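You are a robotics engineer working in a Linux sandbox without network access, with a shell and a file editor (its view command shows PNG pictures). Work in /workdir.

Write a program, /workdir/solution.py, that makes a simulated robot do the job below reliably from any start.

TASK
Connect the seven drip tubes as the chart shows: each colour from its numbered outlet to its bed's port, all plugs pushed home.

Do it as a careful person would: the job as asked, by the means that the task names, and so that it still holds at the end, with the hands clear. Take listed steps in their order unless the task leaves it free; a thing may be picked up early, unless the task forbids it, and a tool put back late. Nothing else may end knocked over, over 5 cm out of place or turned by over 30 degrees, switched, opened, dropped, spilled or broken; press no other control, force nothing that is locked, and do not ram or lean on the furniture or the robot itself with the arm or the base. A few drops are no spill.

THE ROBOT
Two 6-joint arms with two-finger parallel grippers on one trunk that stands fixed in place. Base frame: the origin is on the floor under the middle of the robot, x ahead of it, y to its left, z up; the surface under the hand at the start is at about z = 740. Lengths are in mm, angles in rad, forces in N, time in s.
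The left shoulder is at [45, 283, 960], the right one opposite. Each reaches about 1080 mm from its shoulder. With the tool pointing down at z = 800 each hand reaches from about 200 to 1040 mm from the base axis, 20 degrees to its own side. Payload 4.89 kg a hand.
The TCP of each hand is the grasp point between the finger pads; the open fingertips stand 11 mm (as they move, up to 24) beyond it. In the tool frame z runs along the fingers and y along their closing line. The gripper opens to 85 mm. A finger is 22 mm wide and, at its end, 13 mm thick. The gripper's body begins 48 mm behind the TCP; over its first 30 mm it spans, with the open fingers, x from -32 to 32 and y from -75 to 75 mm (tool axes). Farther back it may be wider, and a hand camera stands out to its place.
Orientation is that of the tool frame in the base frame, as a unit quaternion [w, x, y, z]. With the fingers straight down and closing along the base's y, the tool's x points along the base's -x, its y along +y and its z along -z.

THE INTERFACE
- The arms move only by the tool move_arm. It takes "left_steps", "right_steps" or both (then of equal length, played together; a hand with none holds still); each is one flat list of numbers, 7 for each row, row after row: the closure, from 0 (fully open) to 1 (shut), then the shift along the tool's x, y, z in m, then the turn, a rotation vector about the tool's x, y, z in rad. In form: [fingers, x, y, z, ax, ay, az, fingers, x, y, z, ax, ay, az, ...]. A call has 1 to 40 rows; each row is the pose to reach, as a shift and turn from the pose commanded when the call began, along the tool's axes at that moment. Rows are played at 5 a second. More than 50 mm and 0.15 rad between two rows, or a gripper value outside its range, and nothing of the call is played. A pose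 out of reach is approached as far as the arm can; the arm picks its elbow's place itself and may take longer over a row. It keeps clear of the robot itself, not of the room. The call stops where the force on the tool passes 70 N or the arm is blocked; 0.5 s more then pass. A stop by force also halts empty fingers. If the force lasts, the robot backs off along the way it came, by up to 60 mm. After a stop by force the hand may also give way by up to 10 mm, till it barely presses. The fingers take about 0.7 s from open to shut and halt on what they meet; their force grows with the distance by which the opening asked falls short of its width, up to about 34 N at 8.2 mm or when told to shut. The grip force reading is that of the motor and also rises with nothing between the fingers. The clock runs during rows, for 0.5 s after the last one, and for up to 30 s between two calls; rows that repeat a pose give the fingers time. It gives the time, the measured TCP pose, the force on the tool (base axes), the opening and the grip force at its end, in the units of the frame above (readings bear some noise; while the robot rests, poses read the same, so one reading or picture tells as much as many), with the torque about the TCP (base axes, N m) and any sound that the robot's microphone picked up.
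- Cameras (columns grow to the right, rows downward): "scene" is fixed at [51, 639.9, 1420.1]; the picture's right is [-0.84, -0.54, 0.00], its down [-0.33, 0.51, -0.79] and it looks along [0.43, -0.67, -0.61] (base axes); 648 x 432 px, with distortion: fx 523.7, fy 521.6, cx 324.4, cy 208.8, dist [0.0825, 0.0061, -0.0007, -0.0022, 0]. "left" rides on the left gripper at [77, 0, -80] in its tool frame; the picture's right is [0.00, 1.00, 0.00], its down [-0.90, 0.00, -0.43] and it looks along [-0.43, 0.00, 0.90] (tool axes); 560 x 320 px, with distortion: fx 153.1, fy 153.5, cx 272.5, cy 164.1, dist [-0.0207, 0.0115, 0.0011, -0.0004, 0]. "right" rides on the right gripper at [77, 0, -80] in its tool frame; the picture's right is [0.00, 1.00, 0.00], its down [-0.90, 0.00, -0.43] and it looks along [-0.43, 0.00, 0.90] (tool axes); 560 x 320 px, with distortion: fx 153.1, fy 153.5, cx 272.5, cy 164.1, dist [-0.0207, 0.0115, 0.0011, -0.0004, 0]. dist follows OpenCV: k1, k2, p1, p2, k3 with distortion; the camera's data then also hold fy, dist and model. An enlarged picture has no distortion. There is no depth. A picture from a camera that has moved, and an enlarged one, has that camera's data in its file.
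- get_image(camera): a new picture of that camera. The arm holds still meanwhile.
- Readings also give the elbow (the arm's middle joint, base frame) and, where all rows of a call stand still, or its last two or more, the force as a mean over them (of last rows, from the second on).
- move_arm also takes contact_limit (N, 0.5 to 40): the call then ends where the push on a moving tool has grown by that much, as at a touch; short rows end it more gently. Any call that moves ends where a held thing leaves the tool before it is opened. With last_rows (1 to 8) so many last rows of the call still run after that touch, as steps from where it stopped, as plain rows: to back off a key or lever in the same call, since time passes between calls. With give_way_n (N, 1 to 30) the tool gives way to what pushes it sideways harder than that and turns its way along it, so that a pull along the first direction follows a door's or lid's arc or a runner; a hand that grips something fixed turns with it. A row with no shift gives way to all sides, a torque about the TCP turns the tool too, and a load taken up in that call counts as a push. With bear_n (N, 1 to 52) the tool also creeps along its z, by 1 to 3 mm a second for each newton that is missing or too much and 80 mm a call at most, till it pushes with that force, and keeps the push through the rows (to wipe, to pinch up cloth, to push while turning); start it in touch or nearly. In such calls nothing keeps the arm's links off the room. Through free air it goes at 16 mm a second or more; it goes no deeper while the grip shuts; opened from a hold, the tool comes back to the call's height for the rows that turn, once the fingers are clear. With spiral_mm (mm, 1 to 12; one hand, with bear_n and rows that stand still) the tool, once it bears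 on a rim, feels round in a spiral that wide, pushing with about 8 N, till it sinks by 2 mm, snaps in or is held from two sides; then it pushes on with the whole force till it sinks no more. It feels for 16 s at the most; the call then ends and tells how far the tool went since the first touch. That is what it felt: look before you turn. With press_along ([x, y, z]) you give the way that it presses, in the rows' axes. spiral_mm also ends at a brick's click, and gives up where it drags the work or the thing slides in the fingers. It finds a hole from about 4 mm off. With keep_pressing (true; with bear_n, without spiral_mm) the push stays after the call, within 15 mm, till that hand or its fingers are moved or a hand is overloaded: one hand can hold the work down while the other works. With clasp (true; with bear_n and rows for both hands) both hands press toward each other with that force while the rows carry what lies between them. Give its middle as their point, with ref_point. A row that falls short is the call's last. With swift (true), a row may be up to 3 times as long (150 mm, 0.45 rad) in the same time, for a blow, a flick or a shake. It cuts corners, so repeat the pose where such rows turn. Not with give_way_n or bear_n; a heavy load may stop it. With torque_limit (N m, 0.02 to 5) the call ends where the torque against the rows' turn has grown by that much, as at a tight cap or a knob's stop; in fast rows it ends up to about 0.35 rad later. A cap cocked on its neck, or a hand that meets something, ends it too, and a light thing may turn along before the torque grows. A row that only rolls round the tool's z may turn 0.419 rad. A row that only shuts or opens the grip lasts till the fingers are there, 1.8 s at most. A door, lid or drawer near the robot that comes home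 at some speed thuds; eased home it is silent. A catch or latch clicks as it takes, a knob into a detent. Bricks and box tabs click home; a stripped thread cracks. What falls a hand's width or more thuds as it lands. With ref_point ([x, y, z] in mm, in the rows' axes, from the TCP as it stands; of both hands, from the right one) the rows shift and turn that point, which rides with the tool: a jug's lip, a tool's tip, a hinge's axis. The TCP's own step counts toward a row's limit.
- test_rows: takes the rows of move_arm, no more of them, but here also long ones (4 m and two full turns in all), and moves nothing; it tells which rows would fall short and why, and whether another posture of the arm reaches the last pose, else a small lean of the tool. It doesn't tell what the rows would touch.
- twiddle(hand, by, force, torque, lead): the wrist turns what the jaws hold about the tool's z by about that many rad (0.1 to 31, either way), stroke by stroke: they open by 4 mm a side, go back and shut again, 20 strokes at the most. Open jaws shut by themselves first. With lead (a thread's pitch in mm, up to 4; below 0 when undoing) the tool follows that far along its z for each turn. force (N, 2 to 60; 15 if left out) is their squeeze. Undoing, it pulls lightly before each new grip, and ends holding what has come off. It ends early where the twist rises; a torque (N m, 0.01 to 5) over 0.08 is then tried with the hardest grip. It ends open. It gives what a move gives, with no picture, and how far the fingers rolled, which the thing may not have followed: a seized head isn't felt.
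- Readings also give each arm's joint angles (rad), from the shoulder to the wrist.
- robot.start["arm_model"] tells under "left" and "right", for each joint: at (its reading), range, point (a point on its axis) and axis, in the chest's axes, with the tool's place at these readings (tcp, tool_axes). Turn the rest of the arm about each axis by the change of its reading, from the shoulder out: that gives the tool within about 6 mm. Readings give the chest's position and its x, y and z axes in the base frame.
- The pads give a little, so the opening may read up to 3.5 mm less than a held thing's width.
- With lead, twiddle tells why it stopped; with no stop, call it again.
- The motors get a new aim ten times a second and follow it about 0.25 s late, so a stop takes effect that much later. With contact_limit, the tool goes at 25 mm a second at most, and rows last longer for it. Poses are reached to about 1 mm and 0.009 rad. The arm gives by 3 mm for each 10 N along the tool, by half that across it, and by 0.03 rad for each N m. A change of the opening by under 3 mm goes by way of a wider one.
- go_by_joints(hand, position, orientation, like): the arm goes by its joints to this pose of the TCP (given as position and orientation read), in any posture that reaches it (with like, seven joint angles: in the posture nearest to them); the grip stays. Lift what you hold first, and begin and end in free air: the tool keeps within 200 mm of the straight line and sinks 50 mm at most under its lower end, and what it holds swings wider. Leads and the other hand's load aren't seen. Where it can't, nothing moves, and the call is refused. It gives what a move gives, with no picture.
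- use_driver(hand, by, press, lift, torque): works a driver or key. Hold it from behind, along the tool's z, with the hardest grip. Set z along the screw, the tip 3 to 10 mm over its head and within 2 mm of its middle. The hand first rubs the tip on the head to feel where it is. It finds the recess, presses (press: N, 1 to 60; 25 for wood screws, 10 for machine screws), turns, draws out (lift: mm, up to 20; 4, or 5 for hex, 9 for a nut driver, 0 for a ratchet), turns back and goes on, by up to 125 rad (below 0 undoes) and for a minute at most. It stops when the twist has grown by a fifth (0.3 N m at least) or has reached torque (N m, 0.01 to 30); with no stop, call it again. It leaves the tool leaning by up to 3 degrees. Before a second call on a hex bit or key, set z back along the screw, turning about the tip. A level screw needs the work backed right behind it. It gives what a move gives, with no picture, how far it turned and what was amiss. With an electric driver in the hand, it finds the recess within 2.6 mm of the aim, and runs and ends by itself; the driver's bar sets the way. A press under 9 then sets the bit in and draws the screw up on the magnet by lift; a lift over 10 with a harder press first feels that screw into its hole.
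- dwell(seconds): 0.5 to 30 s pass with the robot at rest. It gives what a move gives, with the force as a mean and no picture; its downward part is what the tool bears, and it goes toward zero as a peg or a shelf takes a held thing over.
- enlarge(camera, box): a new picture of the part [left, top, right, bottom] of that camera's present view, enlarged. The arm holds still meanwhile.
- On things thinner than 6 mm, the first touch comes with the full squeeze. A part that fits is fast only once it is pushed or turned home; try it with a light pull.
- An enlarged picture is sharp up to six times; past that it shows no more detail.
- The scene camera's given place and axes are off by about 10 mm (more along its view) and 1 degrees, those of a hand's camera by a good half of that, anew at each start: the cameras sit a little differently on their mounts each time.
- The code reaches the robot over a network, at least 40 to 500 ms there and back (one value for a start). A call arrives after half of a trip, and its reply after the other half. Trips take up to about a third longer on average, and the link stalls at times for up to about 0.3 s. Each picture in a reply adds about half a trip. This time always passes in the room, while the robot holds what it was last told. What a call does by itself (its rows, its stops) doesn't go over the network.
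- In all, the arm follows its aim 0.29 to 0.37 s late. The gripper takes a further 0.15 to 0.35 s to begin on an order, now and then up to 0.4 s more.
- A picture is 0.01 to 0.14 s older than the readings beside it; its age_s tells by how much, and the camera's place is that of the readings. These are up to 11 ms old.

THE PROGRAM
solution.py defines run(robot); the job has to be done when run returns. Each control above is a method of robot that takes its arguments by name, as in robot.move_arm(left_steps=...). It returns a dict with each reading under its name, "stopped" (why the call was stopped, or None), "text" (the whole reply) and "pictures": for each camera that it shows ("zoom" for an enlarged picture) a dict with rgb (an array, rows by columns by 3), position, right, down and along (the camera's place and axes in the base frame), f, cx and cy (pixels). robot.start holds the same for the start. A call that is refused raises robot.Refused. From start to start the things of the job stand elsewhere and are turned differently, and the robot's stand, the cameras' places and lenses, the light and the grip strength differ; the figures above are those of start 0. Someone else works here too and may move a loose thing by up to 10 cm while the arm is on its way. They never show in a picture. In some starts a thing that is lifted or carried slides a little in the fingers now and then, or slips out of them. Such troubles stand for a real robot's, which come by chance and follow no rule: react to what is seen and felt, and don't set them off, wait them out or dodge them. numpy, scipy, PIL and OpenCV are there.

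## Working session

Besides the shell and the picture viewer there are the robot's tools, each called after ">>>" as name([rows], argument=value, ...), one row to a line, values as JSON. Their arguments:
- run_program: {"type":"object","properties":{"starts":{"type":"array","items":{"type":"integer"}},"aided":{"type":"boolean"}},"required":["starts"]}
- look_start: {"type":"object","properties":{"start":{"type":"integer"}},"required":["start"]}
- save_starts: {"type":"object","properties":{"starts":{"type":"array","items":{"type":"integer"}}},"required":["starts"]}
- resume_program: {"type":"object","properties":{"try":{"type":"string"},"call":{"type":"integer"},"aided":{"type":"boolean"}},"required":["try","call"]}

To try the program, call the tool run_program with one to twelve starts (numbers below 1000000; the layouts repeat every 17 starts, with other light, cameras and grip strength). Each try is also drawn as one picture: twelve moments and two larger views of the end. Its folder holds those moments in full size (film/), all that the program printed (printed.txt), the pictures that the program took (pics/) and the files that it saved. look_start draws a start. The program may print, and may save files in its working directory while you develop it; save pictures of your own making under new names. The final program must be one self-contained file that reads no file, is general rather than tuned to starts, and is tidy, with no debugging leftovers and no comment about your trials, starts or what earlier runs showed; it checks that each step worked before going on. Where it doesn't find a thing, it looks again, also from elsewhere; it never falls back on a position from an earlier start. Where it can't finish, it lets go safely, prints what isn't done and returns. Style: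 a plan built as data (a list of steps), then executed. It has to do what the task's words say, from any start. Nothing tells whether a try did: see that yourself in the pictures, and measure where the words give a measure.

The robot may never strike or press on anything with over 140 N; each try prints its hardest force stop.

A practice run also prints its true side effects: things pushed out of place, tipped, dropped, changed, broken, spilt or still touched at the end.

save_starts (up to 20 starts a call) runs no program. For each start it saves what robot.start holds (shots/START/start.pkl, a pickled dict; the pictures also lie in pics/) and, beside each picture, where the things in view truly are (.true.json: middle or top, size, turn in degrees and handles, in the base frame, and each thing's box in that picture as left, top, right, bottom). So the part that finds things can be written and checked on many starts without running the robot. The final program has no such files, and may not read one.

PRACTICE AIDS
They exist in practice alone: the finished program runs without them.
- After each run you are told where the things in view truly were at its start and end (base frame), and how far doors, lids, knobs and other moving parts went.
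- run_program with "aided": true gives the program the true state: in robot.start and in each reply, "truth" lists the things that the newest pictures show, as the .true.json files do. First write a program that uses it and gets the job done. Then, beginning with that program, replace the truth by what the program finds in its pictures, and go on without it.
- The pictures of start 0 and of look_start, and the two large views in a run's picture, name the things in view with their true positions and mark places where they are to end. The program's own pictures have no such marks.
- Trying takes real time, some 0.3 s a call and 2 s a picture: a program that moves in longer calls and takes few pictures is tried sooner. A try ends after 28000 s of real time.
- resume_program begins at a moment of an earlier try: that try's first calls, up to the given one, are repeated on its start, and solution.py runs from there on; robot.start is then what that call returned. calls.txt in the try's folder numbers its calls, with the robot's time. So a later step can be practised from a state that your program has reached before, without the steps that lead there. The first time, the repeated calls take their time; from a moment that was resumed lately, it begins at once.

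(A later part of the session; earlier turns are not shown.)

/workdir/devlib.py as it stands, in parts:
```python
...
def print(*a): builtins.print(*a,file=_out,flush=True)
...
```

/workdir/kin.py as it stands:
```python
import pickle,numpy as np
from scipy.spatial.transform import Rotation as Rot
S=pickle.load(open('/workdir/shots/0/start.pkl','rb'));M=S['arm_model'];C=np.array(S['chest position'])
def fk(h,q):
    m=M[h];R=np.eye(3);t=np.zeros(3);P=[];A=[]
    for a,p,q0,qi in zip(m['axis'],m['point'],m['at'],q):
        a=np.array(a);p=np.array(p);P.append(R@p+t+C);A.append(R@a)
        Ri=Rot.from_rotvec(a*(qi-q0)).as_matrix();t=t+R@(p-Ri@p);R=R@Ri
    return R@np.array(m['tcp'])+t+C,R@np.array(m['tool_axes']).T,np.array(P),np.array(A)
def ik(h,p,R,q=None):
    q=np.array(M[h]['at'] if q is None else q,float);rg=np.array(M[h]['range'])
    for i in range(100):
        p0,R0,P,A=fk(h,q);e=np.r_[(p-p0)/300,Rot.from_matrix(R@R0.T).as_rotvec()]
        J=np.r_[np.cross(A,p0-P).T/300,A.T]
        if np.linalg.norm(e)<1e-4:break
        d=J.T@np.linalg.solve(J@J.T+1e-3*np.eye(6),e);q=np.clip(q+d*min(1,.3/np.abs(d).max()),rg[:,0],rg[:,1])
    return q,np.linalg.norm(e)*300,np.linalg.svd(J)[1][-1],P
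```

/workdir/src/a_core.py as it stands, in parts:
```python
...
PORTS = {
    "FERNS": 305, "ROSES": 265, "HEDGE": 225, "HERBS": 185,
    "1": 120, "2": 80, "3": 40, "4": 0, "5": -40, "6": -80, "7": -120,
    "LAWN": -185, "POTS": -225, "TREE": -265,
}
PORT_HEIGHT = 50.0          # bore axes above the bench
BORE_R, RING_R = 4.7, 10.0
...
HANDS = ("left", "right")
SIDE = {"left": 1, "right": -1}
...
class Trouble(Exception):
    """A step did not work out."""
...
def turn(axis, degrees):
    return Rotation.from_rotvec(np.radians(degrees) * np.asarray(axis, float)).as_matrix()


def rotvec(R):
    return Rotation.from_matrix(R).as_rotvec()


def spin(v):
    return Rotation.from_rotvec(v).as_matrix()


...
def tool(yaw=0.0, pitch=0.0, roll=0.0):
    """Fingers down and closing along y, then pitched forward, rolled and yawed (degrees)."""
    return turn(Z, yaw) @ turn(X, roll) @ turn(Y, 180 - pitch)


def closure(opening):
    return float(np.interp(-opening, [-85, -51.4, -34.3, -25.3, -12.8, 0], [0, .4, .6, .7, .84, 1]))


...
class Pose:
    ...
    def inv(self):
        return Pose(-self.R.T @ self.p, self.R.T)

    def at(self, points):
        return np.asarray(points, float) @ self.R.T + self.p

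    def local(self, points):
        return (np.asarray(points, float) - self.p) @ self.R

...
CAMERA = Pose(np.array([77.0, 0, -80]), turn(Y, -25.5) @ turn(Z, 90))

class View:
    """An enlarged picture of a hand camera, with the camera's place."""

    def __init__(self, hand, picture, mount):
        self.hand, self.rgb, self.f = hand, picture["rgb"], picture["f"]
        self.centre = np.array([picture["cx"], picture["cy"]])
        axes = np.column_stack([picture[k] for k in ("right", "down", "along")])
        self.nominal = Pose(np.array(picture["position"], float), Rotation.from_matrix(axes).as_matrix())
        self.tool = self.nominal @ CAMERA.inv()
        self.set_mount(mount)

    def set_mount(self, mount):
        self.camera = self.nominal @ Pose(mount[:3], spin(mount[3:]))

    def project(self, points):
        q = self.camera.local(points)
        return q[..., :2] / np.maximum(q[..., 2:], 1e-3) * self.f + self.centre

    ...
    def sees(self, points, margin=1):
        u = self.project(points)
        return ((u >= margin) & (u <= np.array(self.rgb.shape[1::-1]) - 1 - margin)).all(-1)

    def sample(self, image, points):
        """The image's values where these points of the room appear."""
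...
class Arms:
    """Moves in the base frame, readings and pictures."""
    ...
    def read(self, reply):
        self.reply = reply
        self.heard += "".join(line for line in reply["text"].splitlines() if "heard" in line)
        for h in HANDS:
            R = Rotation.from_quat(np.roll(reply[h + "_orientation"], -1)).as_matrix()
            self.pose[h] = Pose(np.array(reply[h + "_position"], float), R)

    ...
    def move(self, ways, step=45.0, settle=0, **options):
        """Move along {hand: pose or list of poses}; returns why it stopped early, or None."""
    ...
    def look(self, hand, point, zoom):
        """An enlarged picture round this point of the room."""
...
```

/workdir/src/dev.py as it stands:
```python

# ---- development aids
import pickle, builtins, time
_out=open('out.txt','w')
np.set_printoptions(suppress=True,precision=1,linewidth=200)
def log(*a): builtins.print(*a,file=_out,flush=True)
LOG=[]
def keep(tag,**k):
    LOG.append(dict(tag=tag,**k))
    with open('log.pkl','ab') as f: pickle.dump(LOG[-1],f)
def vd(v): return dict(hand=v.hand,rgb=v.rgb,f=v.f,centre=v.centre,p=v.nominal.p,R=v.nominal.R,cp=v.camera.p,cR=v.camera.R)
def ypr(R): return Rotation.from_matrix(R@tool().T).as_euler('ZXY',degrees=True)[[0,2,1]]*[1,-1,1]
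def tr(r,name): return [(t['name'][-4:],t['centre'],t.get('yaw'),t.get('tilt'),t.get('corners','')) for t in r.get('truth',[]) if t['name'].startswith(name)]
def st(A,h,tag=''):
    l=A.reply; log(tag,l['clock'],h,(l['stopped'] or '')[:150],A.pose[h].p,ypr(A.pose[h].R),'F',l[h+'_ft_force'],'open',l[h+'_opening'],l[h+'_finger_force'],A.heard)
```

View /workdir/v/a.png

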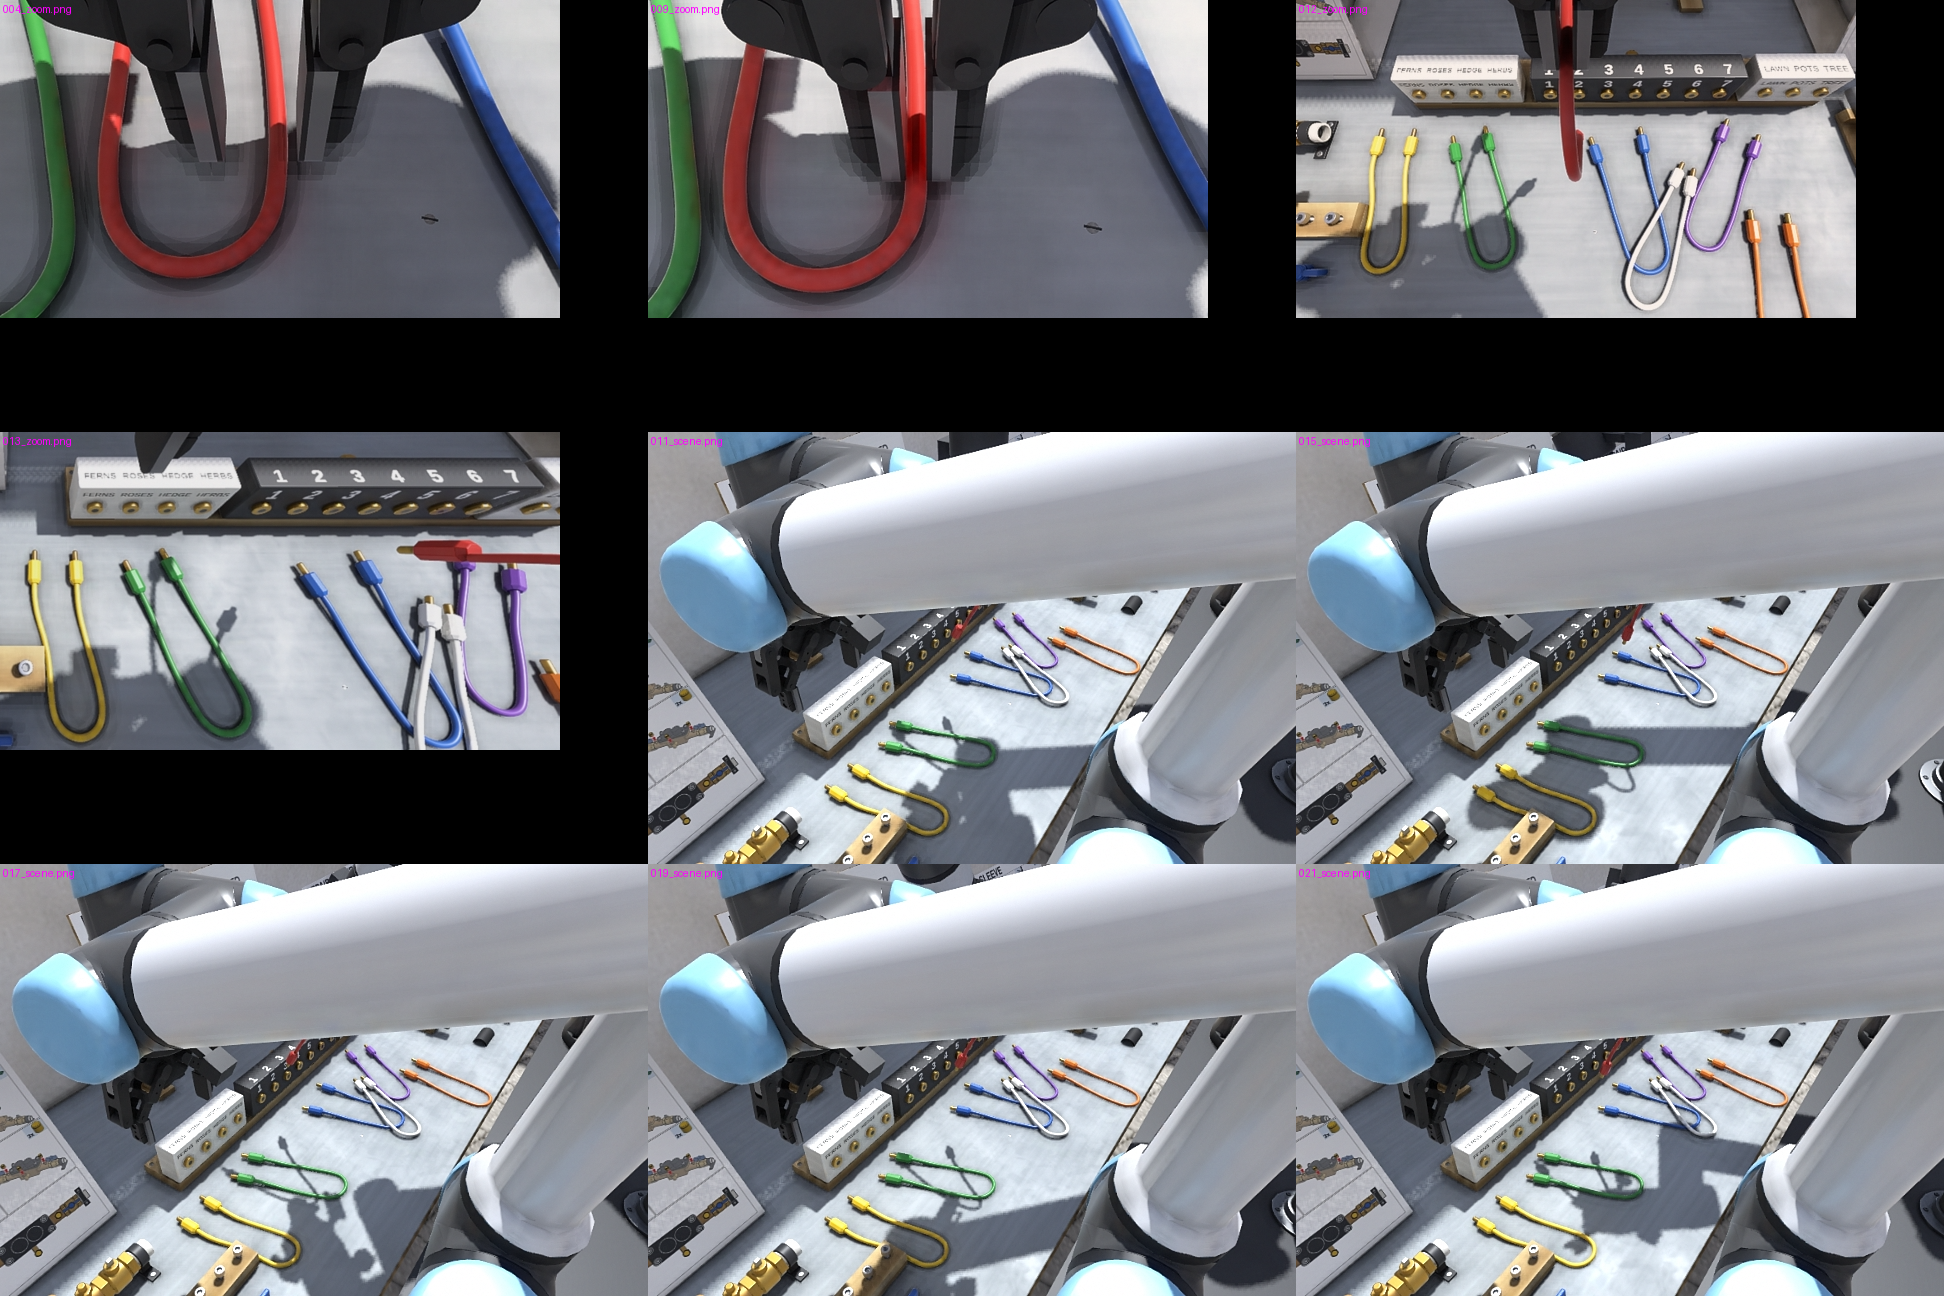

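```bash
cd /workdir; cat > src/b_manifold.py <<'E'


# ---------------------------------------------------------------- seeing the manifold
def balanced(rgb):
    """The picture as floats, with the cast of its greys taken out."""
    image = rgb.astype(np.float32) + 2
    pixels = image[::4, ::4].reshape(-1, 3)
    pixels = pixels[(pixels.min(1) > 40) & (pixels.max(1) < 250) & (pixels.max(1) < 1.45 * pixels.min(1))]
    if len(pixels) > 100:
        image /= np.median(pixels / pixels.mean(1, keepdims=True), axis=0)
    return image


def yellowness(image):
    r, g, b = np.moveaxis(image, -1, 0)
    return (np.minimum(r, 1.25 * g) + g) / 2 - b


def port_places():
    return np.array([[0, y, 0] for y in PORTS.values()], float)


def disc(radius, size, pitch):
    r = np.hypot(*(np.indices((2 * size + 1,) * 2) - size)) * pitch
    return np.clip((radius - r) / pitch + .5, 0, 1).astype(np.float32)


def ring_kernel(pitch, surround):
    """Weights that compare a port's brass ring with its bore, and with the block round it."""
    size = int((17 if surround else 8) / pitch)
    bore = disc(BORE_R, size, pitch)
    ring = disc(RING_R - 1 if surround else BORE_R + 2, size, pitch) - bore
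    rest = bore + disc(17, size, pitch) - disc(13, size, pitch) if surround else bore - disc(BORE_R - 2, size, pitch)
    return ring / ring.sum() - rest / rest.sum()


def face_grid(manifold, ys, zs):
    y, z = np.meshgrid(ys, zs)
    return manifold.at(np.stack([np.zeros_like(y), y, z], -1))


def find_manifold(views, bench):
    """Sweep the row of ports through the room; returns its pose and how many ports it explains."""
    pitch, kernel = 2.5, ring_kernel(2.5, True)
    ys, zs = np.arange(-700, 700, pitch), np.arange(-35, 36, pitch)
    images = [balanced(v.rgb) for v in views]
    brass = [np.clip(yellowness(im) / (im.mean(2) + 30), 0, .6) for im in images]
    offsets = np.round(port_places()[:, 1] / pitch).astype(int)
    best = (0.0, None)
    for x, yaw in itertools.product(np.arange(400, 1000, 10.0), np.arange(-12, 13, 3.0)):
        plane = Pose(np.array([x, 0, bench + PORT_HEIGHT]), turn(Z, yaw))
        grid = face_grid(plane, ys, zs)
        rings = 0
        for view, image in zip(views, brass):
            response = cv2.filter2D(view.sample(image, grid) * view.sees(grid), -1, kernel, ddepth_none)
            rings = rings + np.clip(cv2.dilate(response, np.ones((3, 3))) / .2, 0, 1)
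        score = sum(np.roll(rings, -k, axis=1) for k in offsets)
        i, j = np.unravel_index(score.argmax(), score.shape)
        if score[i, j] > best[0]:
            best = (score[i, j], Pose(grid[i, j], plane.R))
    return best[1], best[0]


def find_bore(view, manifold, y, reach):
    """The pixel of the bore that is expected within reach (mm) of this place on the manifold, or None."""
    pitch = .25
    span = np.arange(-reach - 8, reach + 8 + pitch / 2, pitch)
    grid = face_grid(manifold, y + span, span)
    if not view.sees(manifold.at([[0, y + a, b] for a in (-9, 9) for b in (-9, 9)])).all():
        return None
    patch = view.sample(balanced(view.rgb), grid)
    brass, kernel = yellowness(patch), ring_kernel(pitch, False)
    response = cv2.matchTemplate(brass, kernel, cv2.TM_CCORR)
    i, j = np.unravel_index(response.argmax(), response.shape)
    if not (0 < i < len(response) - 1 and 0 < j < len(response) - 1):
        return None
    shift = [(a - c) / (2 * (a - 2 * b + c)) for a, b, c in (response[i, j - 1:j + 2], response[i - 1:i + 2, j])]
    centre = np.array([0, y - reach + (j + shift[0]) * pitch, -reach + (i + shift[1]) * pitch])
    angle = np.linspace(0, 2 * np.pi, 16, endpoint=False)
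    circle = np.stack([0 * angle, np.cos(angle), np.sin(angle)], -1)
    inner, outer = yellowness(view.sample(balanced(view.rgb), manifold.at(centre + np.array([3.5 * circle, 6.2 * circle]))))
    step = outer - inner
    if np.median(step) < 12 or step.min() < .35 * np.median(step):
        return None
    return view.project(manifold.at(centre))


def calibrate(views, manifold):
    """Fit the manifold's pose and both camera mounts to the bores seen.

    Returns the pose, the mounts, and for each hand the number of bores that agree.
    """
    start, spread = manifold, np.array([4, 4, 4, .01, .01, .01])

    def unpack(v):
        return (Pose(start.p + v[:3], turn(Z, v[3]) @ start.R),
                {h: v[4 + 6 * i:10 + 6 * i] * spread for i, h in enumerate(HANDS)})

    def misses(v, seen):
        pose, mounts = unpack(v)
        for view in views:
            view.set_mount(mounts[view.hand])
        return np.array([view.project(pose.at([0, y, 0])) - pixel for view, y, pixel in seen])

    v = np.zeros(16)
    for reach, scale in ((16, 5.0), (6, 1.0), (2, .4)):
        seen = [(view, y, find_bore(view, unpack(v)[0], y, reach)) for view in views for y in PORTS.values()]
        seen = [s for s in seen if s[2] is not None]
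        if len(seen) < 10:
            raise Trouble("too few ports seen")
        v = least_squares(lambda v: np.r_[misses(v, seen).ravel(), .3 * v[4:]], v, loss="soft_l1", f_scale=scale).x
        agree = np.linalg.norm(misses(v, seen), axis=1) < 1.2
    return *unpack(v), {h: sum(a for a, s in zip(agree, seen) if s[0].hand == h) for h in HANDS}
E
sed -i 's/, kernel, ddepth_none)/, kernel)/; s/view.sample(image, grid) \* view.sees(grid), -1/view.sample(image, grid) * view.sees(grid).astype(np.float32), -1/' src/b_manifold.py
cat > off.py <<'E'
import glob,pickle,time,sys
import numpy as np
for f in sorted(glob.glob('/workdir/src/[a-c]_*.py')): exec(compile(open(f).read(),f,'exec'))
np.set_printoptions(suppress=True,precision=2,linewidth=200)
def load(f):
    out=[]
    with open(f,'rb') as fh:
        while True:
            try: out.append(pickle.load(fh))
            except EOFError: return out
def mk(d,mount=None):
    v=View(d['hand'],dict(rgb=d['rgb'],f=d['f'],cx=d['centre'][0],cy=d['centre'][1],position=d['p'],right=d['R'][:,0],down=d['R'][:,1],along=d['R'][:,2]),np.zeros(6) if mount is None else mount)
    if mount is None: v.camera=Pose(d['cp'],d['cR'])
    return v
def save(name,ims,cols=3):
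    h=max(i.shape[0] for i in ims);w=max(i.shape[1] for i in ims);rows=-(-len(ims)//cols)
    W=np.zeros((rows*h,min(cols,len(ims))*w,3),np.uint8)
    for k,i in enumerate(ims):
        if i.ndim==2:i=np.dstack([i]*3)
        W[k//cols*h:k//cols*h+i.shape[0],k%cols*w:k%cols*w+i.shape[1]]=np.clip(i,0,255)
    cv2.imwrite('/workdir/v/'+name+'.png',W[...,::-1])
E
cat > t1.py <<'E'
from off import *
for s in range(12):
    L=pickle.load(open(f'runs/008_start{s}/log.pkl','rb'))
    V=[View(p['hand'],p,np.zeros(6)) for p in L[:2]]
    t=time.time();m,sc=find_manifold(V,740);print(s,len(L),m.p,np.degrees(rotvec(m.R)[2]).round(1),sc.round(1),round(time.time()-t,1))
L=pickle.load(open('runs/004_start0/log.pkl','rb'))
V=[View(p['hand'],p,np.zeros(6)) for p in L]
t=time.time();m,mo,n=calibrate(V,Pose(np.array([545,-25,785.]),turn(Z,1)));print(m.p,np.degrees(rotvec(m.R)),{h:np.r_[x[:3],np.degrees(x[3:])] for h,x in mo.items()},n,time.time()-t)
E
python t1.py
```

```text
0 2 [540.  -27.5 792.5] 0.0 20.8 10.8
1 2 [700.  -27.5 782.5] 0.0 13.2 10.7
2 2 [630.  -77.5 795. ] 0.0 20.6 10.7
3 2 [590.  -32.5 792.5] 0.0 16.9 10.7
4 2 [540. -75. 780.] 0.0 14.9 10.5
5 2 [640.  25. 785.] 0.0 23.1 9.1
6 2 [640.   75.  787.5] 0.0 20.4 9.9
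7 2 [590.  -32.5 795. ] 0.0 23.0 9.8
8 2 [540. -85. 790.] 0.0 21.7 10.0
9 2 [700.   67.5 777.5] 0.0 14.6 10.7
10 2 [640.   72.5 795. ] 0.0 17.6 11.0
11 2 [600. -30. 780.] 0.0 21.8 10.8
[540.03 -30.22 789.05] [0. 0. 0.] {'left': array([-1.12, -1.08, -2.5 ,  0.02,  0.28, -0.08]), 'right': array([-2.19, -0.61, -5.87,  0.37, -0.33,  0.26])} {'left': np.int64(62), 'right': np.int64(50)} 19.869362354278564
```

```bash
cd /workdir; cat > t2.py <<'E'
from off import *
import kin
def campose(aim,az,el,tw,dist):
    R=tool(az,90-el-25.5)@CAMERA.R@turn(Z,tw)
    return Pose(aim-dist*R[:,2],R)
def test(views,verbose=False):
    J=[]
    P=port_places()
    def f(v):
        out=[]
        for i,(h,ya) in enumerate((('left',190),('right',-150))):
            for az,el,tw,dist in views:
                c0=campose(np.array([0,ya,0.]),az,el,tw,dist); q=c0.local(P); vis=(np.abs(q[:,0]/q[:,2])<.57)&(np.abs(q[:,1]/q[:,2])<.25)
                c=c0@Pose(v[4+6*i:7+6*i],spin(v[7+6*i:10+6*i])); q=c.local(P[vis]@turn(Z,v[3]).T+v[:3]); out+=list((q[:,:2]/q[:,2:]*460).ravel())
        return np.array(out)
    J=np.array([(f(np.eye(16)[k]*1e-5)-f(np.zeros(16)))/1e-5 for k in range(16)]).T/.5
    H=J.T@J+np.diag(np.r_[np.zeros(4),np.tile(1/np.array([4,4,4,.01,.01,.01])**2,2)]);C=np.linalg.inv(H)
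    obs=Pose(np.array([-100,-200,70.]),tool(20,20))@CAMERA;pin=np.array([-70,-10,55.])
    def g(v):
        c=obs@Pose(v[10:13],spin(v[13:16]));d=c.R@obs.local(pin);p=c.p+d*(pin[1]-c.p[1])/d[1]
        return np.array([p[0]-v[0],v[1],p[2]-v[2]])
    G=np.array([(g(np.eye(16)[k]*1e-5)-g(np.zeros(16)))/1e-5 for k in range(16)]).T
    print(len(J)//2,np.sqrt(np.diag(C))[:3],np.sqrt(np.diag(G@C@G.T)))
    if verbose:
      for az,el,tw,dist in views:
        T=campose(np.zeros(3),az,el,tw,dist)@CAMERA.inv();o=[]
        for x,y in((540,-85),(540,100),(880,0)):
            for h,ya in(('left',190),('right',-150)):
                q,e,sv,_=kin.ik(h,T.p+[x,y+ya,790],T.R);o.append(f'{e:.0f}/{sv:.2f}')
        print(T.at([0,0,24]),o)
test([(0,35,0,210),(-35,35,30,210),(35,35,-30,210),(0,60,0,200),(0,20,0,220)],1)
test([(0,35,0,210),(-35,35,-30,210),(35,35,30,210),(0,60,0,200),(0,20,0,220)],1)
test([(-35,30,-35,210),(-30,55,30,200),(30,55,-30,200),(35,30,35,210)],1)
test([(-35,30,-35,210),(-30,55,30,200),(30,55,-30,200),(35,30,35,210),(0,25,0,300)],1)
test([(-40,25,-35,200),(-30,55,30,190),(30,55,-30,190),(40,25,35,200),(0,25,0,200)],1)
E
python t2.py
```

```text
46 [0.1  0.09 0.16] [0.26 0.09 0.25]
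[-53.79  -0.    67.85] ['0/0.42', '0/0.38', '0/0.35', '0/0.43', '0/0.47', '0/0.46']
[-52.71  21.82  65.14] ['0/0.39', '0/0.37', '0/0.29', '0/0.41', '0/0.49', '0/0.45']
[-52.71 -21.82  65.14] ['0/0.40', '0/0.32', '0/0.34', '0/0.41', '0/0.46', '0/0.49']
[-15.08  -0.    75.57] ['0/0.49', '0/0.50', '0/0.51', '0/0.49', '0/0.33', '0/0.32']
[-78.92   0.    55.04] ['0/0.35', '0/0.26', '0/0.21', '0/0.37', '0/0.50', '0/0.49']
58 [0.26 0.26 0.21] [0.27 0.26 0.15]
[-53.79  -0.    67.85] ['0/0.42', '0/0.38', '0/0.35', '0/0.43', '0/0.47', '0/0.46']
[-38.53  42.07  65.14] ['0/0.37', '0/0.40', '0/0.36', '0/0.40', '0/0.42', '0/0.32']
[-38.53 -42.07  65.14] ['0/0.41', '0/0.35', '0/0.39', '0/0.39', '0/0.34', '0/0.42']
[-15.08  -0.    75.57] ['0/0.49', '0/0.50', '0/0.51', '0/0.49', '0/0.33', '0/0.32']
[-78.92   0.    55.04] ['0/0.35', '0/0.26', '0/0.21', '0/0.37', '0/0.50', '0/0.49']
32 [0.09 0.08 0.09] [0.31 0.08 0.2 ]
[-42.44  47.03  59.03] ['0/0.32', '0/0.37', '0/0.32', '0/0.38', '0/0.41', '0/0.31']
[-27.24   1.45  72.07] ['0/0.47', '0/0.46', '0/0.45', '0/0.48', '0/0.41', '0/0.41']
[-27.24  -1.45  72.07] ['0/0.47', '0/0.46', '0/0.46', '0/0.47', '0/0.42', '0/0.39']
[-42.44 -47.03  59.03] ['0/0.38', '0/0.30', '0/0.35', '0/0.35', '0/0.33', '0/0.41']
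46 [0.08 0.08 0.09] [0.23 0.08 0.16]
[-42.44  47.03  59.03] ['0/0.32', '0/0.37', '0/0.32', '0/0.38', '0/0.41', '0/0.31']
[-27.24   1.45  72.07] ['0/0.47', '0/0.46', '0/0.45', '0/0.48', '0/0.41', '0/0.41']
[-27.24  -1.45  72.07] ['0/0.47', '0/0.46', '0/0.46', '0/0.47', '0/0.42', '0/0.39']
[-42.44 -47.03  59.03] ['0/0.38', '0/0.30', '0/0.35', '0/0.35', '0/0.33', '0/0.41']
[-146.33    0.     95.51] ['0/0.35', '0/0.24', '19/0.19', '0/0.37', '0/0.48', '0/0.48']
44 [0.08 0.08 0.08] [0.23 0.08 0.15]
[-35.    47.88  49.2 ] ['0/0.30', '0/0.35', '0/0.30', '0/0.36', '0/0.38', '0/0.29']
[-22.28  -1.41  63.87] ['0/0.47', '0/0.46', '0/0.45', '0/0.48', '0/0.40', '0/0.41']
[-22.28   1.41  63.87] ['0/0.47', '0/0.46', '0/0.45', '0/0.47', '0/0.42', '0/0.39']
[-35.   -47.88  49.2 ] ['0/0.36', '0/0.28', '0/0.33', '0/0.33', '0/0.31', '0/0.39']
[-55.69   0.    53.25] ['0/0.38', '0/0.31', '0/0.27', '0/0.40', '0/0.49', '0/0.49']
```

```bash
cd /workdir; python - <<'E'
import re
s=open('src/a_core.py').read()
s=s.replace('''class View:
    """An enlarged picture of a hand camera, with the camera's place."""
''','''def balanced(rgb):
    """The picture as floats, with the cast of its greys taken out."""
    image = rgb.astype(np.float32) + 2
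    pixels = image[::4, ::4].reshape(-1, 3)
    pixels = pixels[(pixels.min(1) > 40) & (pixels.max(1) < 250) & (pixels.max(1) < 1.45 * pixels.min(1))]
    if len(pixels) > 100:
        image /= np.median(pixels / pixels.mean(1, keepdims=True), axis=0)
    return image


class View:
    """An enlarged picture of a hand camera, with the camera's place."""
''')
s=s.replace('''        self.centre = np.array([picture["cx"], picture["cy"]])
''','''        self.image = balanced(self.rgb)
        self.centre = np.array([picture["cx"], picture["cy"]])
''')
open('src/a_core.py','w').write(s)
s=open('src/b_manifold.py').read()
s=s[:s.index('def balanced')]+s[s.index('def yellowness'):]
s=s.replace('balanced(view.rgb)','view.image').replace('''    images = [balanced(v.rgb) for v in views]
    brass = [np.clip(yellowness(im) / (im.mean(2) + 30), 0, .6) for im in images]''','''    brass = [np.clip(yellowness(v.image) / (v.image.mean(2) + 30), 0, .6) for v in views]''')
s=s.replace('np.arange(-12, 13, 3.0)','np.arange(-9, 10, 3.0)').replace('np.arange(-700, 700, pitch), np.arange(-35, 36, pitch)','np.arange(-600, 650, pitch), np.arange(-30, 31, pitch)')
open('src/b_manifold.py','w').write(s)
E
cat > e2.py <<'E'
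def aimed(point, azimuth, dip, twist, distance):
    R = tool(azimuth, 64.5 - dip) @ CAMERA.R @ turn(Z, twist)
    return Pose(point - distance * R[:, 2], R) @ CAMERA.inv()
def run(robot):
    A=Arms(robot)
    for h in HANDS: A.grip[h]=closure(16)
    A.move({h:Pose(np.array([340,170*SIDE[h],1030.]),tool(0,35)) for h in HANDS},settle=1)
    V=[A.look(h,[640,130*SIDE[h],790],2.5) for h in HANDS]
    for v in V: keep('first',v=vd(v))
    t=time.process_time(); m,sc=find_manifold(V,740); log(m.p,sc,time.process_time()-t)
    V=[]
    for az,el,tw,d in [(0,30,0,270),(-35,30,-35,220),(-30,55,30,210),(30,55,-30,210),(35,30,35,220)]:
        aim={'left':m.at([0,190,0]),'right':m.at([0,-150,0])}
        A.move({h:aimed(aim[h],az,el,tw,d) for h in HANDS},settle=1); st(A,'left')
        V+=[A.look(h,aim[h],3) for h in HANDS]
    for v in V: keep('cal',v=vd(v))
    t=time.process_time(); m,A.mount,n=calibrate(V,m); log(m.p,np.degrees(rotvec(m.R)),n,time.process_time()-t,{h:np.r_[x[:3],np.degrees(x[3:])] for h,x in A.mount.items()})
    keep('manifold',p=m.p,R=m.R,mount=A.mount)
    Y0={'left':235,'right':-145}
    A.move({h:Pose(m.at([-195,Y0[h],300]),m.R@tool(0,-10)@CAMERA.R)@CAMERA.inv() for h in HANDS},settle=1); st(A,'left')
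    for h in HANDS:
        for x in (-100,-290): keep('survey',v=vd(A.look(h,m.at([x,Y0[h],-50]),2.6)))
    keep('truth',truth=robot.get_image(camera='scene').get('truth'))
E
cat src/a_core.py src/b_manifold.py src/dev.py e2.py > solution.py
```

```text
(no output)
```

>>> run_program(starts=[0,3,5,16], aided=true)

```text
start 0: the program ran to its end; ended at 36 s after 24 calls; force stops 0; side effects: none; picture: runs/015_start0/film.png
truly, at the start (base frame, mm): red drip tube middle [416.0, 104.0, 744.0]; red plug middle [517.0, 88.0, 747.0], turned -85.0 degrees; red plug middle [513.0, 136.0, 747.0], turned -85.0 degrees; blue drip tube middle [385.0, -27.0, 744.0]; blue plug middle [489.0, -44.0, 747.0], turned -85.0 degrees; blue plug middle [474.0, 27.0, 747.0], turned -74.0 degrees; yellow drip tube middle [390.0, 308.0, 744.0]; yellow plug middle [488.0, 294.0, 747.0], turned -91.0 degrees; yellow plug middle [489.0, 342.0, 747.0], turned -91.0 degrees; green drip tube middle [391.0, 175.0, 744.0]; green plug middle [493.0, 184.0, 747.0], turned -71.0 degrees; green plug middle [478.0, 229.0, 747.0], turned -72.0 degrees; orange drip tube middle [268.0, -189.0, 744.0]; orange plug middle [369.0, -176.0, 747.0], turned -96.0 degrees; orange plug middle [364.0, -223.0, 747.0], turned -96.0 degrees; purple drip tube middle [405.0, -137.0, 744.0]
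truly, at the end (base frame, mm): red drip tube middle [416.0, 104.0, 744.0]; red plug middle [517.0, 88.0, 747.0], turned -85.0 degrees; red plug middle [513.0, 136.0, 747.0], turned -85.0 degrees; blue drip tube middle [385.0, -27.0, 744.0]; blue plug middle [489.0, -44.0, 747.0], turned -85.0 degrees; blue plug middle [474.0, 27.0, 747.0], turned -74.0 degrees; yellow drip tube middle [390.0, 308.0, 744.0]; yellow plug middle [488.0, 294.0, 747.0], turned -91.0 degrees; yellow plug middle [489.0, 342.0, 747.0], turned -91.0 degrees; green drip tube middle [391.0, 175.0, 744.0]; green plug middle [493.0, 184.0, 747.0], turned -71.0 degrees; green plug middle [478.0, 229.0, 747.0], turned -72.0 degrees; orange drip tube middle [268.0, -189.0, 744.0]; orange plug middle [369.0, -176.0, 747.0], turned -96.0 degrees; orange plug middle [364.0, -223.0, 747.0], turned -96.0 degrees; purple drip tube middle [405.0, -137.0, 744.0]

start 3: the program ran to its end; ended at 32 s after 24 calls; force stops 0; side effects: none; picture: runs/015_start3/film.png
truly, at the start (base frame, mm): red drip tube middle [450.0, 127.0, 744.0]; red plug middle [530.0, 58.0, 747.0], turned -102.0 degrees; red plug middle [539.0, 105.0, 747.0], turned -101.0 degrees; blue drip tube middle [336.0, 32.0, 744.0]; blue plug middle [408.0, -43.0, 752.0], turned -122.0 degrees; blue plug middle [437.0, 13.0, 747.0], turned -116.0 degrees; yellow drip tube middle [388.0, 259.0, 744.0]; yellow plug middle [480.0, 216.0, 747.0], turned -101.0 degrees; yellow plug middle [490.0, 263.0, 747.0], turned -101.0 degrees; green drip tube middle [450.0, 250.0, 755.0]; green plug middle [401.0, 167.0, 752.0], turned -41.0 degrees; green plug middle [424.0, 158.0, 753.0], turned -7.0 degrees; orange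 drip tube middle [471.0, -193.0, 744.0]; orange plug middle [535.0, -114.0, 747.0], turned -53.0 degrees; orange plug middle [563.0, -152.0, 747.0], turned -52.0 degrees; purple drip tube middle [364.0, -245.0, 745.0]
truly, at the end (base frame, mm): red drip tube middle [450.0, 127.0, 744.0]; red plug middle [530.0, 58.0, 747.0], turned -102.0 degrees; red plug middle [539.0, 105.0, 747.0], turned -101.0 degrees; blue drip tube middle [336.0, 32.0, 744.0]; blue plug middle [408.0, -43.0, 752.0], turned -122.0 degrees; blue plug middle [437.0, 13.0, 747.0], turned -116.0 degrees; yellow drip tube middle [388.0, 259.0, 744.0]; yellow plug middle [480.0, 216.0, 747.0], turned -101.0 degrees; yellow plug middle [490.0, 263.0, 747.0], turned -101.0 degrees; green drip tube middle [450.0, 250.0, 755.0]; green plug middle [401.0, 167.0, 752.0], turned -41.0 degrees; green plug middle [424.0, 158.0, 753.0], turned -7.0 degrees; orange drip tube middle [471.0, -193.0, 744.0]; orange plug middle [535.0, -114.0, 747.0], turned -53.0 degrees; orange plug middle [563.0, -152.0, 747.0], turned -52.0 degrees; purple drip tube middle [364.0, -245.0, 745.0]

start 5: the program ran to its end; ended at 40 s after 24 calls; force stops 0; side effects: none; picture: runs/015_start5/film.png
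truly, at the start (base frame, mm): red drip tube middle [510.0, 278.0, 744.0]; red plug middle [610.0, 257.0, 747.0], turned -88.0 degrees; red plug middle [609.0, 305.0, 747.0], turned -88.0 degrees; blue drip tube middle [482.0, 115.0, 750.0]; blue plug middle [553.0, 51.0, 748.0], turned 39.0 degrees; blue plug middle [571.0, 75.0, 748.0], turned 73.0 degrees; yellow drip tube middle [546.0, 378.0, 744.0]; yellow plug middle [640.0, 383.0, 747.0], turned -87.0 degrees; yellow plug middle [638.0, 431.0, 747.0], turned -87.0 degrees; green drip tube middle [483.0, 120.0, 746.0]; green plug middle [581.0, 163.0, 747.0], turned -51.0 degrees; green plug middle [523.0, 218.0, 748.0], turned -38.0 degrees; orange drip tube middle [521.0, -133.0, 747.0]; orange plug middle [585.0, -52.0, 747.0], turned -56.0 degrees; orange plug middle [611.0, -92.0, 747.0], turned -56.0 degrees; purple drip tube middle [475.0, -231.0, 744.0]
truly, at the end (base frame, mm): red drip tube middle [510.0, 278.0, 744.0]; red plug middle [610.0, 257.0, 747.0], turned -88.0 degrees; red plug middle [609.0, 305.0, 747.0], turned -88.0 degrees; blue drip tube middle [482.0, 115.0, 750.0]; blue plug middle [553.0, 51.0, 748.0], turned 39.0 degrees; blue plug middle [571.0, 75.0, 748.0], turned 73.0 degrees; yellow drip tube middle [546.0, 378.0, 744.0]; yellow plug middle [640.0, 383.0, 747.0], turned -87.0 degrees; yellow plug middle [638.0, 431.0, 747.0], turned -87.0 degrees; green drip tube middle [483.0, 120.0, 746.0]; green plug middle [581.0, 163.0, 747.0], turned -51.0 degrees; green plug middle [523.0, 218.0, 748.0], turned -38.0 degrees; orange drip tube middle [521.0, -133.0, 747.0]; orange plug middle [585.0, -52.0, 747.0], turned -56.0 degrees; orange plug middle [611.0, -92.0, 747.0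], turned -56.0 degrees; purple drip tube middle [475.0, -231.0, 744.0]

start 16: the program ran to its end; ended at 28 s after 24 calls; force stops 0; side effects: none; picture: runs/015_start16/film.png
truly, at the start (base frame, mm): red drip tube middle [752.0, 159.0, 744.0]; red plug middle [852.0, 138.0, 747.0], turned -88.0 degrees; red plug middle [851.0, 186.0, 747.0], turned -88.0 degrees; blue drip tube middle [740.0, 61.0, 750.0]; blue plug middle [832.0, 27.0, 747.0], turned -104.0 degrees; blue plug middle [844.0, 73.0, 747.0], turned -104.0 degrees; yellow drip tube middle [584.0, 191.0, 744.0]; yellow plug middle [681.0, 224.0, 747.0], turned -58.0 degrees; yellow plug middle [655.0, 264.0, 747.0], turned -58.0 degrees; green drip tube middle [671.0, 38.0, 744.0]; green plug middle [772.0, 56.0, 747.0], turned -66.0 degrees; green plug middle [752.0, 100.0, 747.0], turned -66.0 degrees; orange drip tube middle [704.0, -183.0, 744.0]; orange plug middle [805.0, -166.0, 747.0], turned -94.0 degrees; orange plug middle [801.0, -214.0, 747.0], turned -94.0 degrees; purple drip tube middle [768.0, -227.0, 745.0]
truly, at the end (base frame, mm): red drip tube middle [752.0, 159.0, 744.0]; red plug middle [852.0, 138.0, 747.0], turned -88.0 degrees; red plug middle [851.0, 186.0, 747.0], turned -88.0 degrees; blue drip tube middle [740.0, 61.0, 750.0]; blue plug middle [832.0, 27.0, 747.0], turned -104.0 degrees; blue plug middle [844.0, 73.0, 747.0], turned -104.0 degrees; yellow drip tube middle [584.0, 191.0, 744.0]; yellow plug middle [681.0, 224.0, 747.0], turned -58.0 degrees; yellow plug middle [655.0, 264.0, 747.0], turned -58.0 degrees; green drip tube middle [671.0, 38.0, 744.0]; green plug middle [772.0, 56.0, 747.0], turned -66.0 degrees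; green plug middle [752.0, 100.0, 747.0], turned -66.0 degrees; orange drip tube middle [704.0, -183.0, 744.0]; orange plug middle [805.0, -166.0, 747.0], turned -94.0 degrees; orange plug middle [801.0, -214.0, 747.0], turned -94.0 degrees; purple drip tube middle [768.0, -227.0, 745.0]
```

```bash
cd /workdir; for s in 0 3 5 16; do grep -v "^ [0-9]" runs/015_start$s/out.txt; done; cat > t3.py <<'E'
from off import *
ims=[]
for d in sys.argv[1:]:
    L=load(f'runs/{d}/log.pkl');m=[Pose(e['p'],e['R']) for e in L if e['tag']=='manifold'][0]
    V=[mk(e['v']) for e in L if e['tag']=='survey']
    x,y=np.meshgrid(np.arange(20,-420,-1.),np.arange(500,-420,-1.),indexing='ij');G=m.at(np.stack([x,y,0*x-46],-1))
    acc=0;W=0
    for v in V:
        u=v.project(G);w=np.clip(np.minimum(u,[559,317]-u).min(-1),0,None)**4
        acc=acc+v.sample(v.image,G)*w[...,None];W=W+w
    ims.append(acc/(W[...,None]+1e-9))
save('a',ims,2)
E
python t3.py 015_start{0,3,5,16}
```

```text
[550. -30. 785.] 21.814737 6.302719055
[540.1 -30.6 789.5] [ 0.  0. -0.] {'left': np.int64(18), 'right': np.int64(21)} 1.9122028749999993 {'left': array([-1. , -0.7, -2.4, -0. ,  0.2, -0.1]), 'right': array([-2.9,  0.1, -6.6,  0.5, -0.2,  0.4])}
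[591.7 -32.5 790. ] 16.467234 6.156654893
[590.  -29.7 789.2] [0.  0.  0.1] {'left': np.int64(25), 'right': np.int64(24)} 1.870264014 {'left': array([ 1.3,  3.5,  4.6, -0.5, -0. , -0.3]), 'right': array([ 1.5, -5. ,  1.5,  0.1, -0.2, -0.1])}
[640.  25. 785.] 24.243763 6.318629539
[639.6  20.2 789.7] [ 0.  0. -0.] {'left': np.int64(23), 'right': np.int64(23)} 1.9667745870000006 {'left': array([-4.4,  1.3,  1.6, -0.4, -0.3, -0.1]), 'right': array([-5.3,  1.5, -7.2,  0.1, -0.1,  0.1])}
[890. -25. 785.] 18.844461 6.139897303
[889.7 -29.7 789.6] [0. 0. 0.] {'left': np.int64(22), 'right': np.int64(21)} 2.085226146000001 {'left': array([ 0.6,  1.2, -1.1,  0.3, -0.2,  0.2]), 'right': array([-3.1,  6.7,  2.2, -0.3, -0.1, -0. ])}
```

View /workdir/v/a.png

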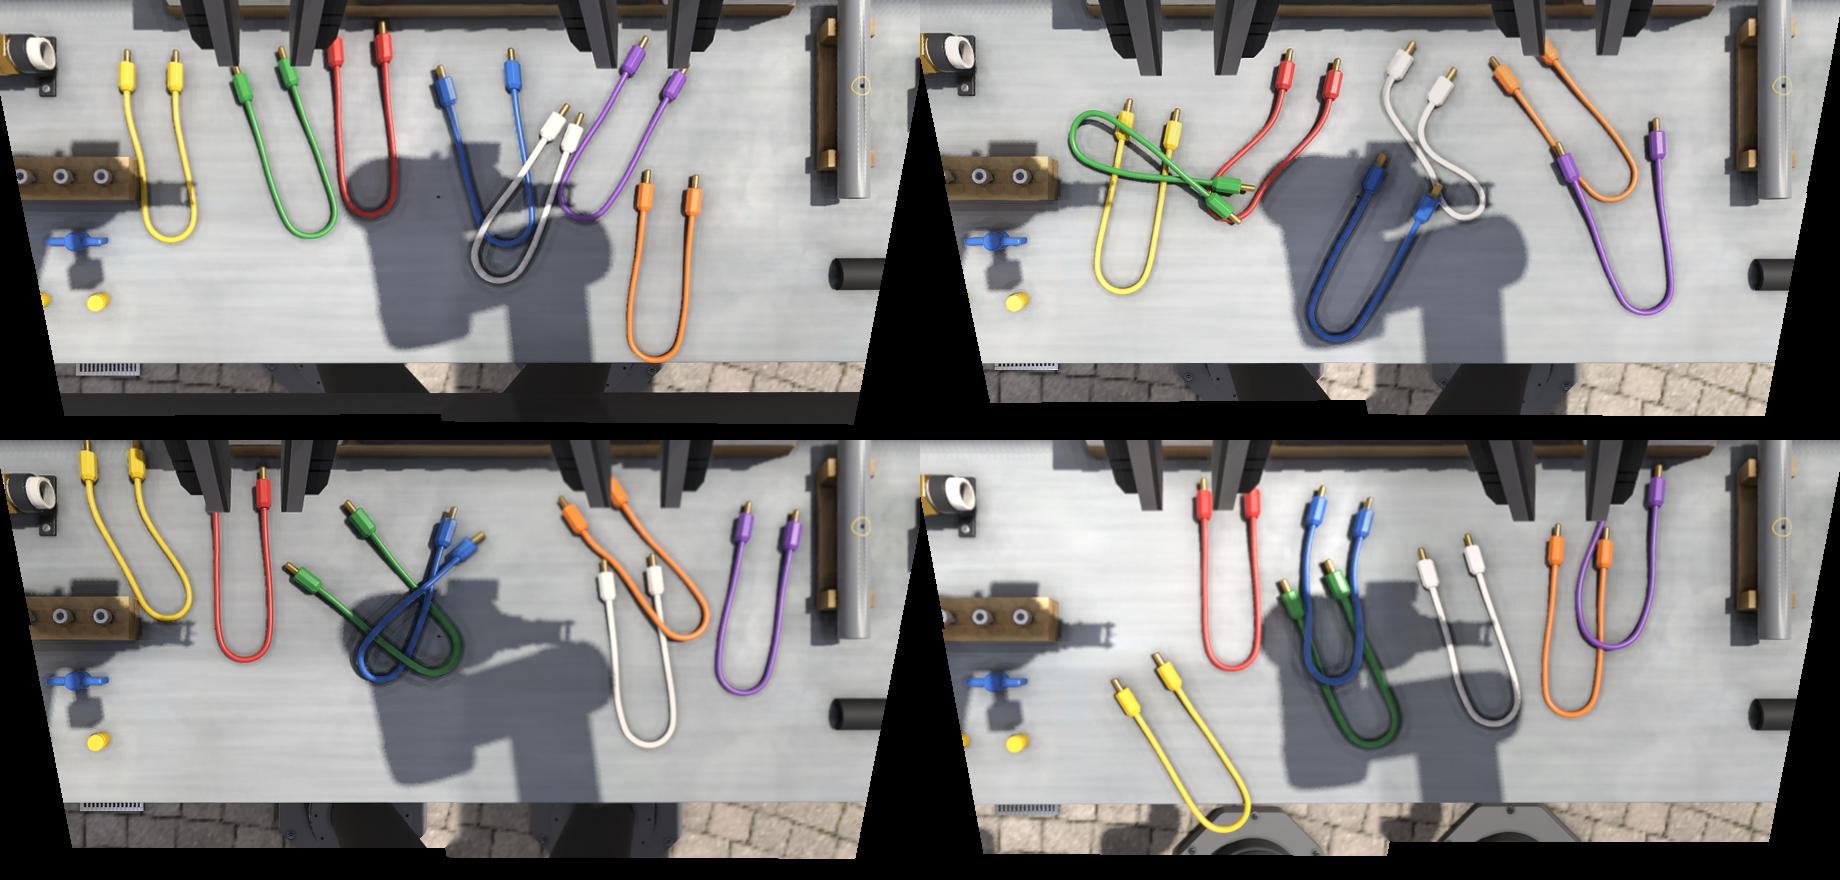

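```bash
cd /workdir; cat > t4.py <<'E'
from off import *
for d in sys.argv[1:]:
    L=load(f'runs/{d}/log.pkl');e=[e for e in L if e['tag']=='manifold'][0];m=Pose(e['p'],e['R'])
    V=[mk(x['v'],e['mount'][x['v']['hand']]) for x in L if x['tag']=='cal']
    print(d)
    for v in V:
        r=[(find_bore(v,m,y,2),v.project(m.at([0,y,0]))) for y in PORTS.values()];r=np.array([a-b for a,b in r if a is not None])
        print(v.hand,len(r),r.mean(0),r.std(0))
save('a',[v.rgb[::-1,::-1] for v in V])
E
python t4.py 015_start{3,0}; cat runs/015_start0/calls.txt | cut -c1-150 | head -12; cat runs/015_start0/pics/005_zoom.json
```

```text
015_start3
left 7 [0.34 0.19] [0.05 0.07]
right 6 [ 0.13 -0.29] [0.13 0.13]
left 8 [-0.44 -0.12] [0.08 0.06]
right 5 [ 0.46 -0.04] [0.16 0.08]
left 2 [0.21 0.06] [0.06 0.06]
right 3 [-0.3   0.36] [0.04 0.07]
left 2 [-0.12  0.12] [0.06 0.02]
right 3 [-0.15 -0.11] [0.04 0.09]
left 6 [ 0.07 -0.09] [0.08 0.08]
right 7 [-0.15  0.15] [0.06 0.07]
015_start0
left 6 [0.3  0.13] [0.14 0.08]
right 6 [-0.03  0.  ] [0.18 0.05]
left 7 [-0.47  0.18] [0.14 0.2 ]
right 5 [ 0.42 -0.22] [0.12 0.08]
left 2 [ 0.16 -1.88] [0.04 0.01]
right 3 [0.06 1.02] [0.26 0.33]
left 1 [-0.63  1.16] [0. 0.]
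right 2 [ 0.29 -0.29] [0.05 0.01]
left 5 [ 0.34 -0.28] [0.38 0.07]
right 7 [-0.57  0.03] [0.51 0.06]
1 2.3 s move_arm
2 2.6 s enlarge
3 3.1 s enlarge
4 11.5 s move_arm
5 11.8 s enlarge
6 12.3 s enlarge
7 14.7 s move_arm
8 15.0 s enlarge
9 15.4 s enlarge
10 18.6 s move_arm
11 18.9 s enlarge
12 19.4 s enlargecat: runs/015_start0/pics/005_zoom.json: No such file or directory
```

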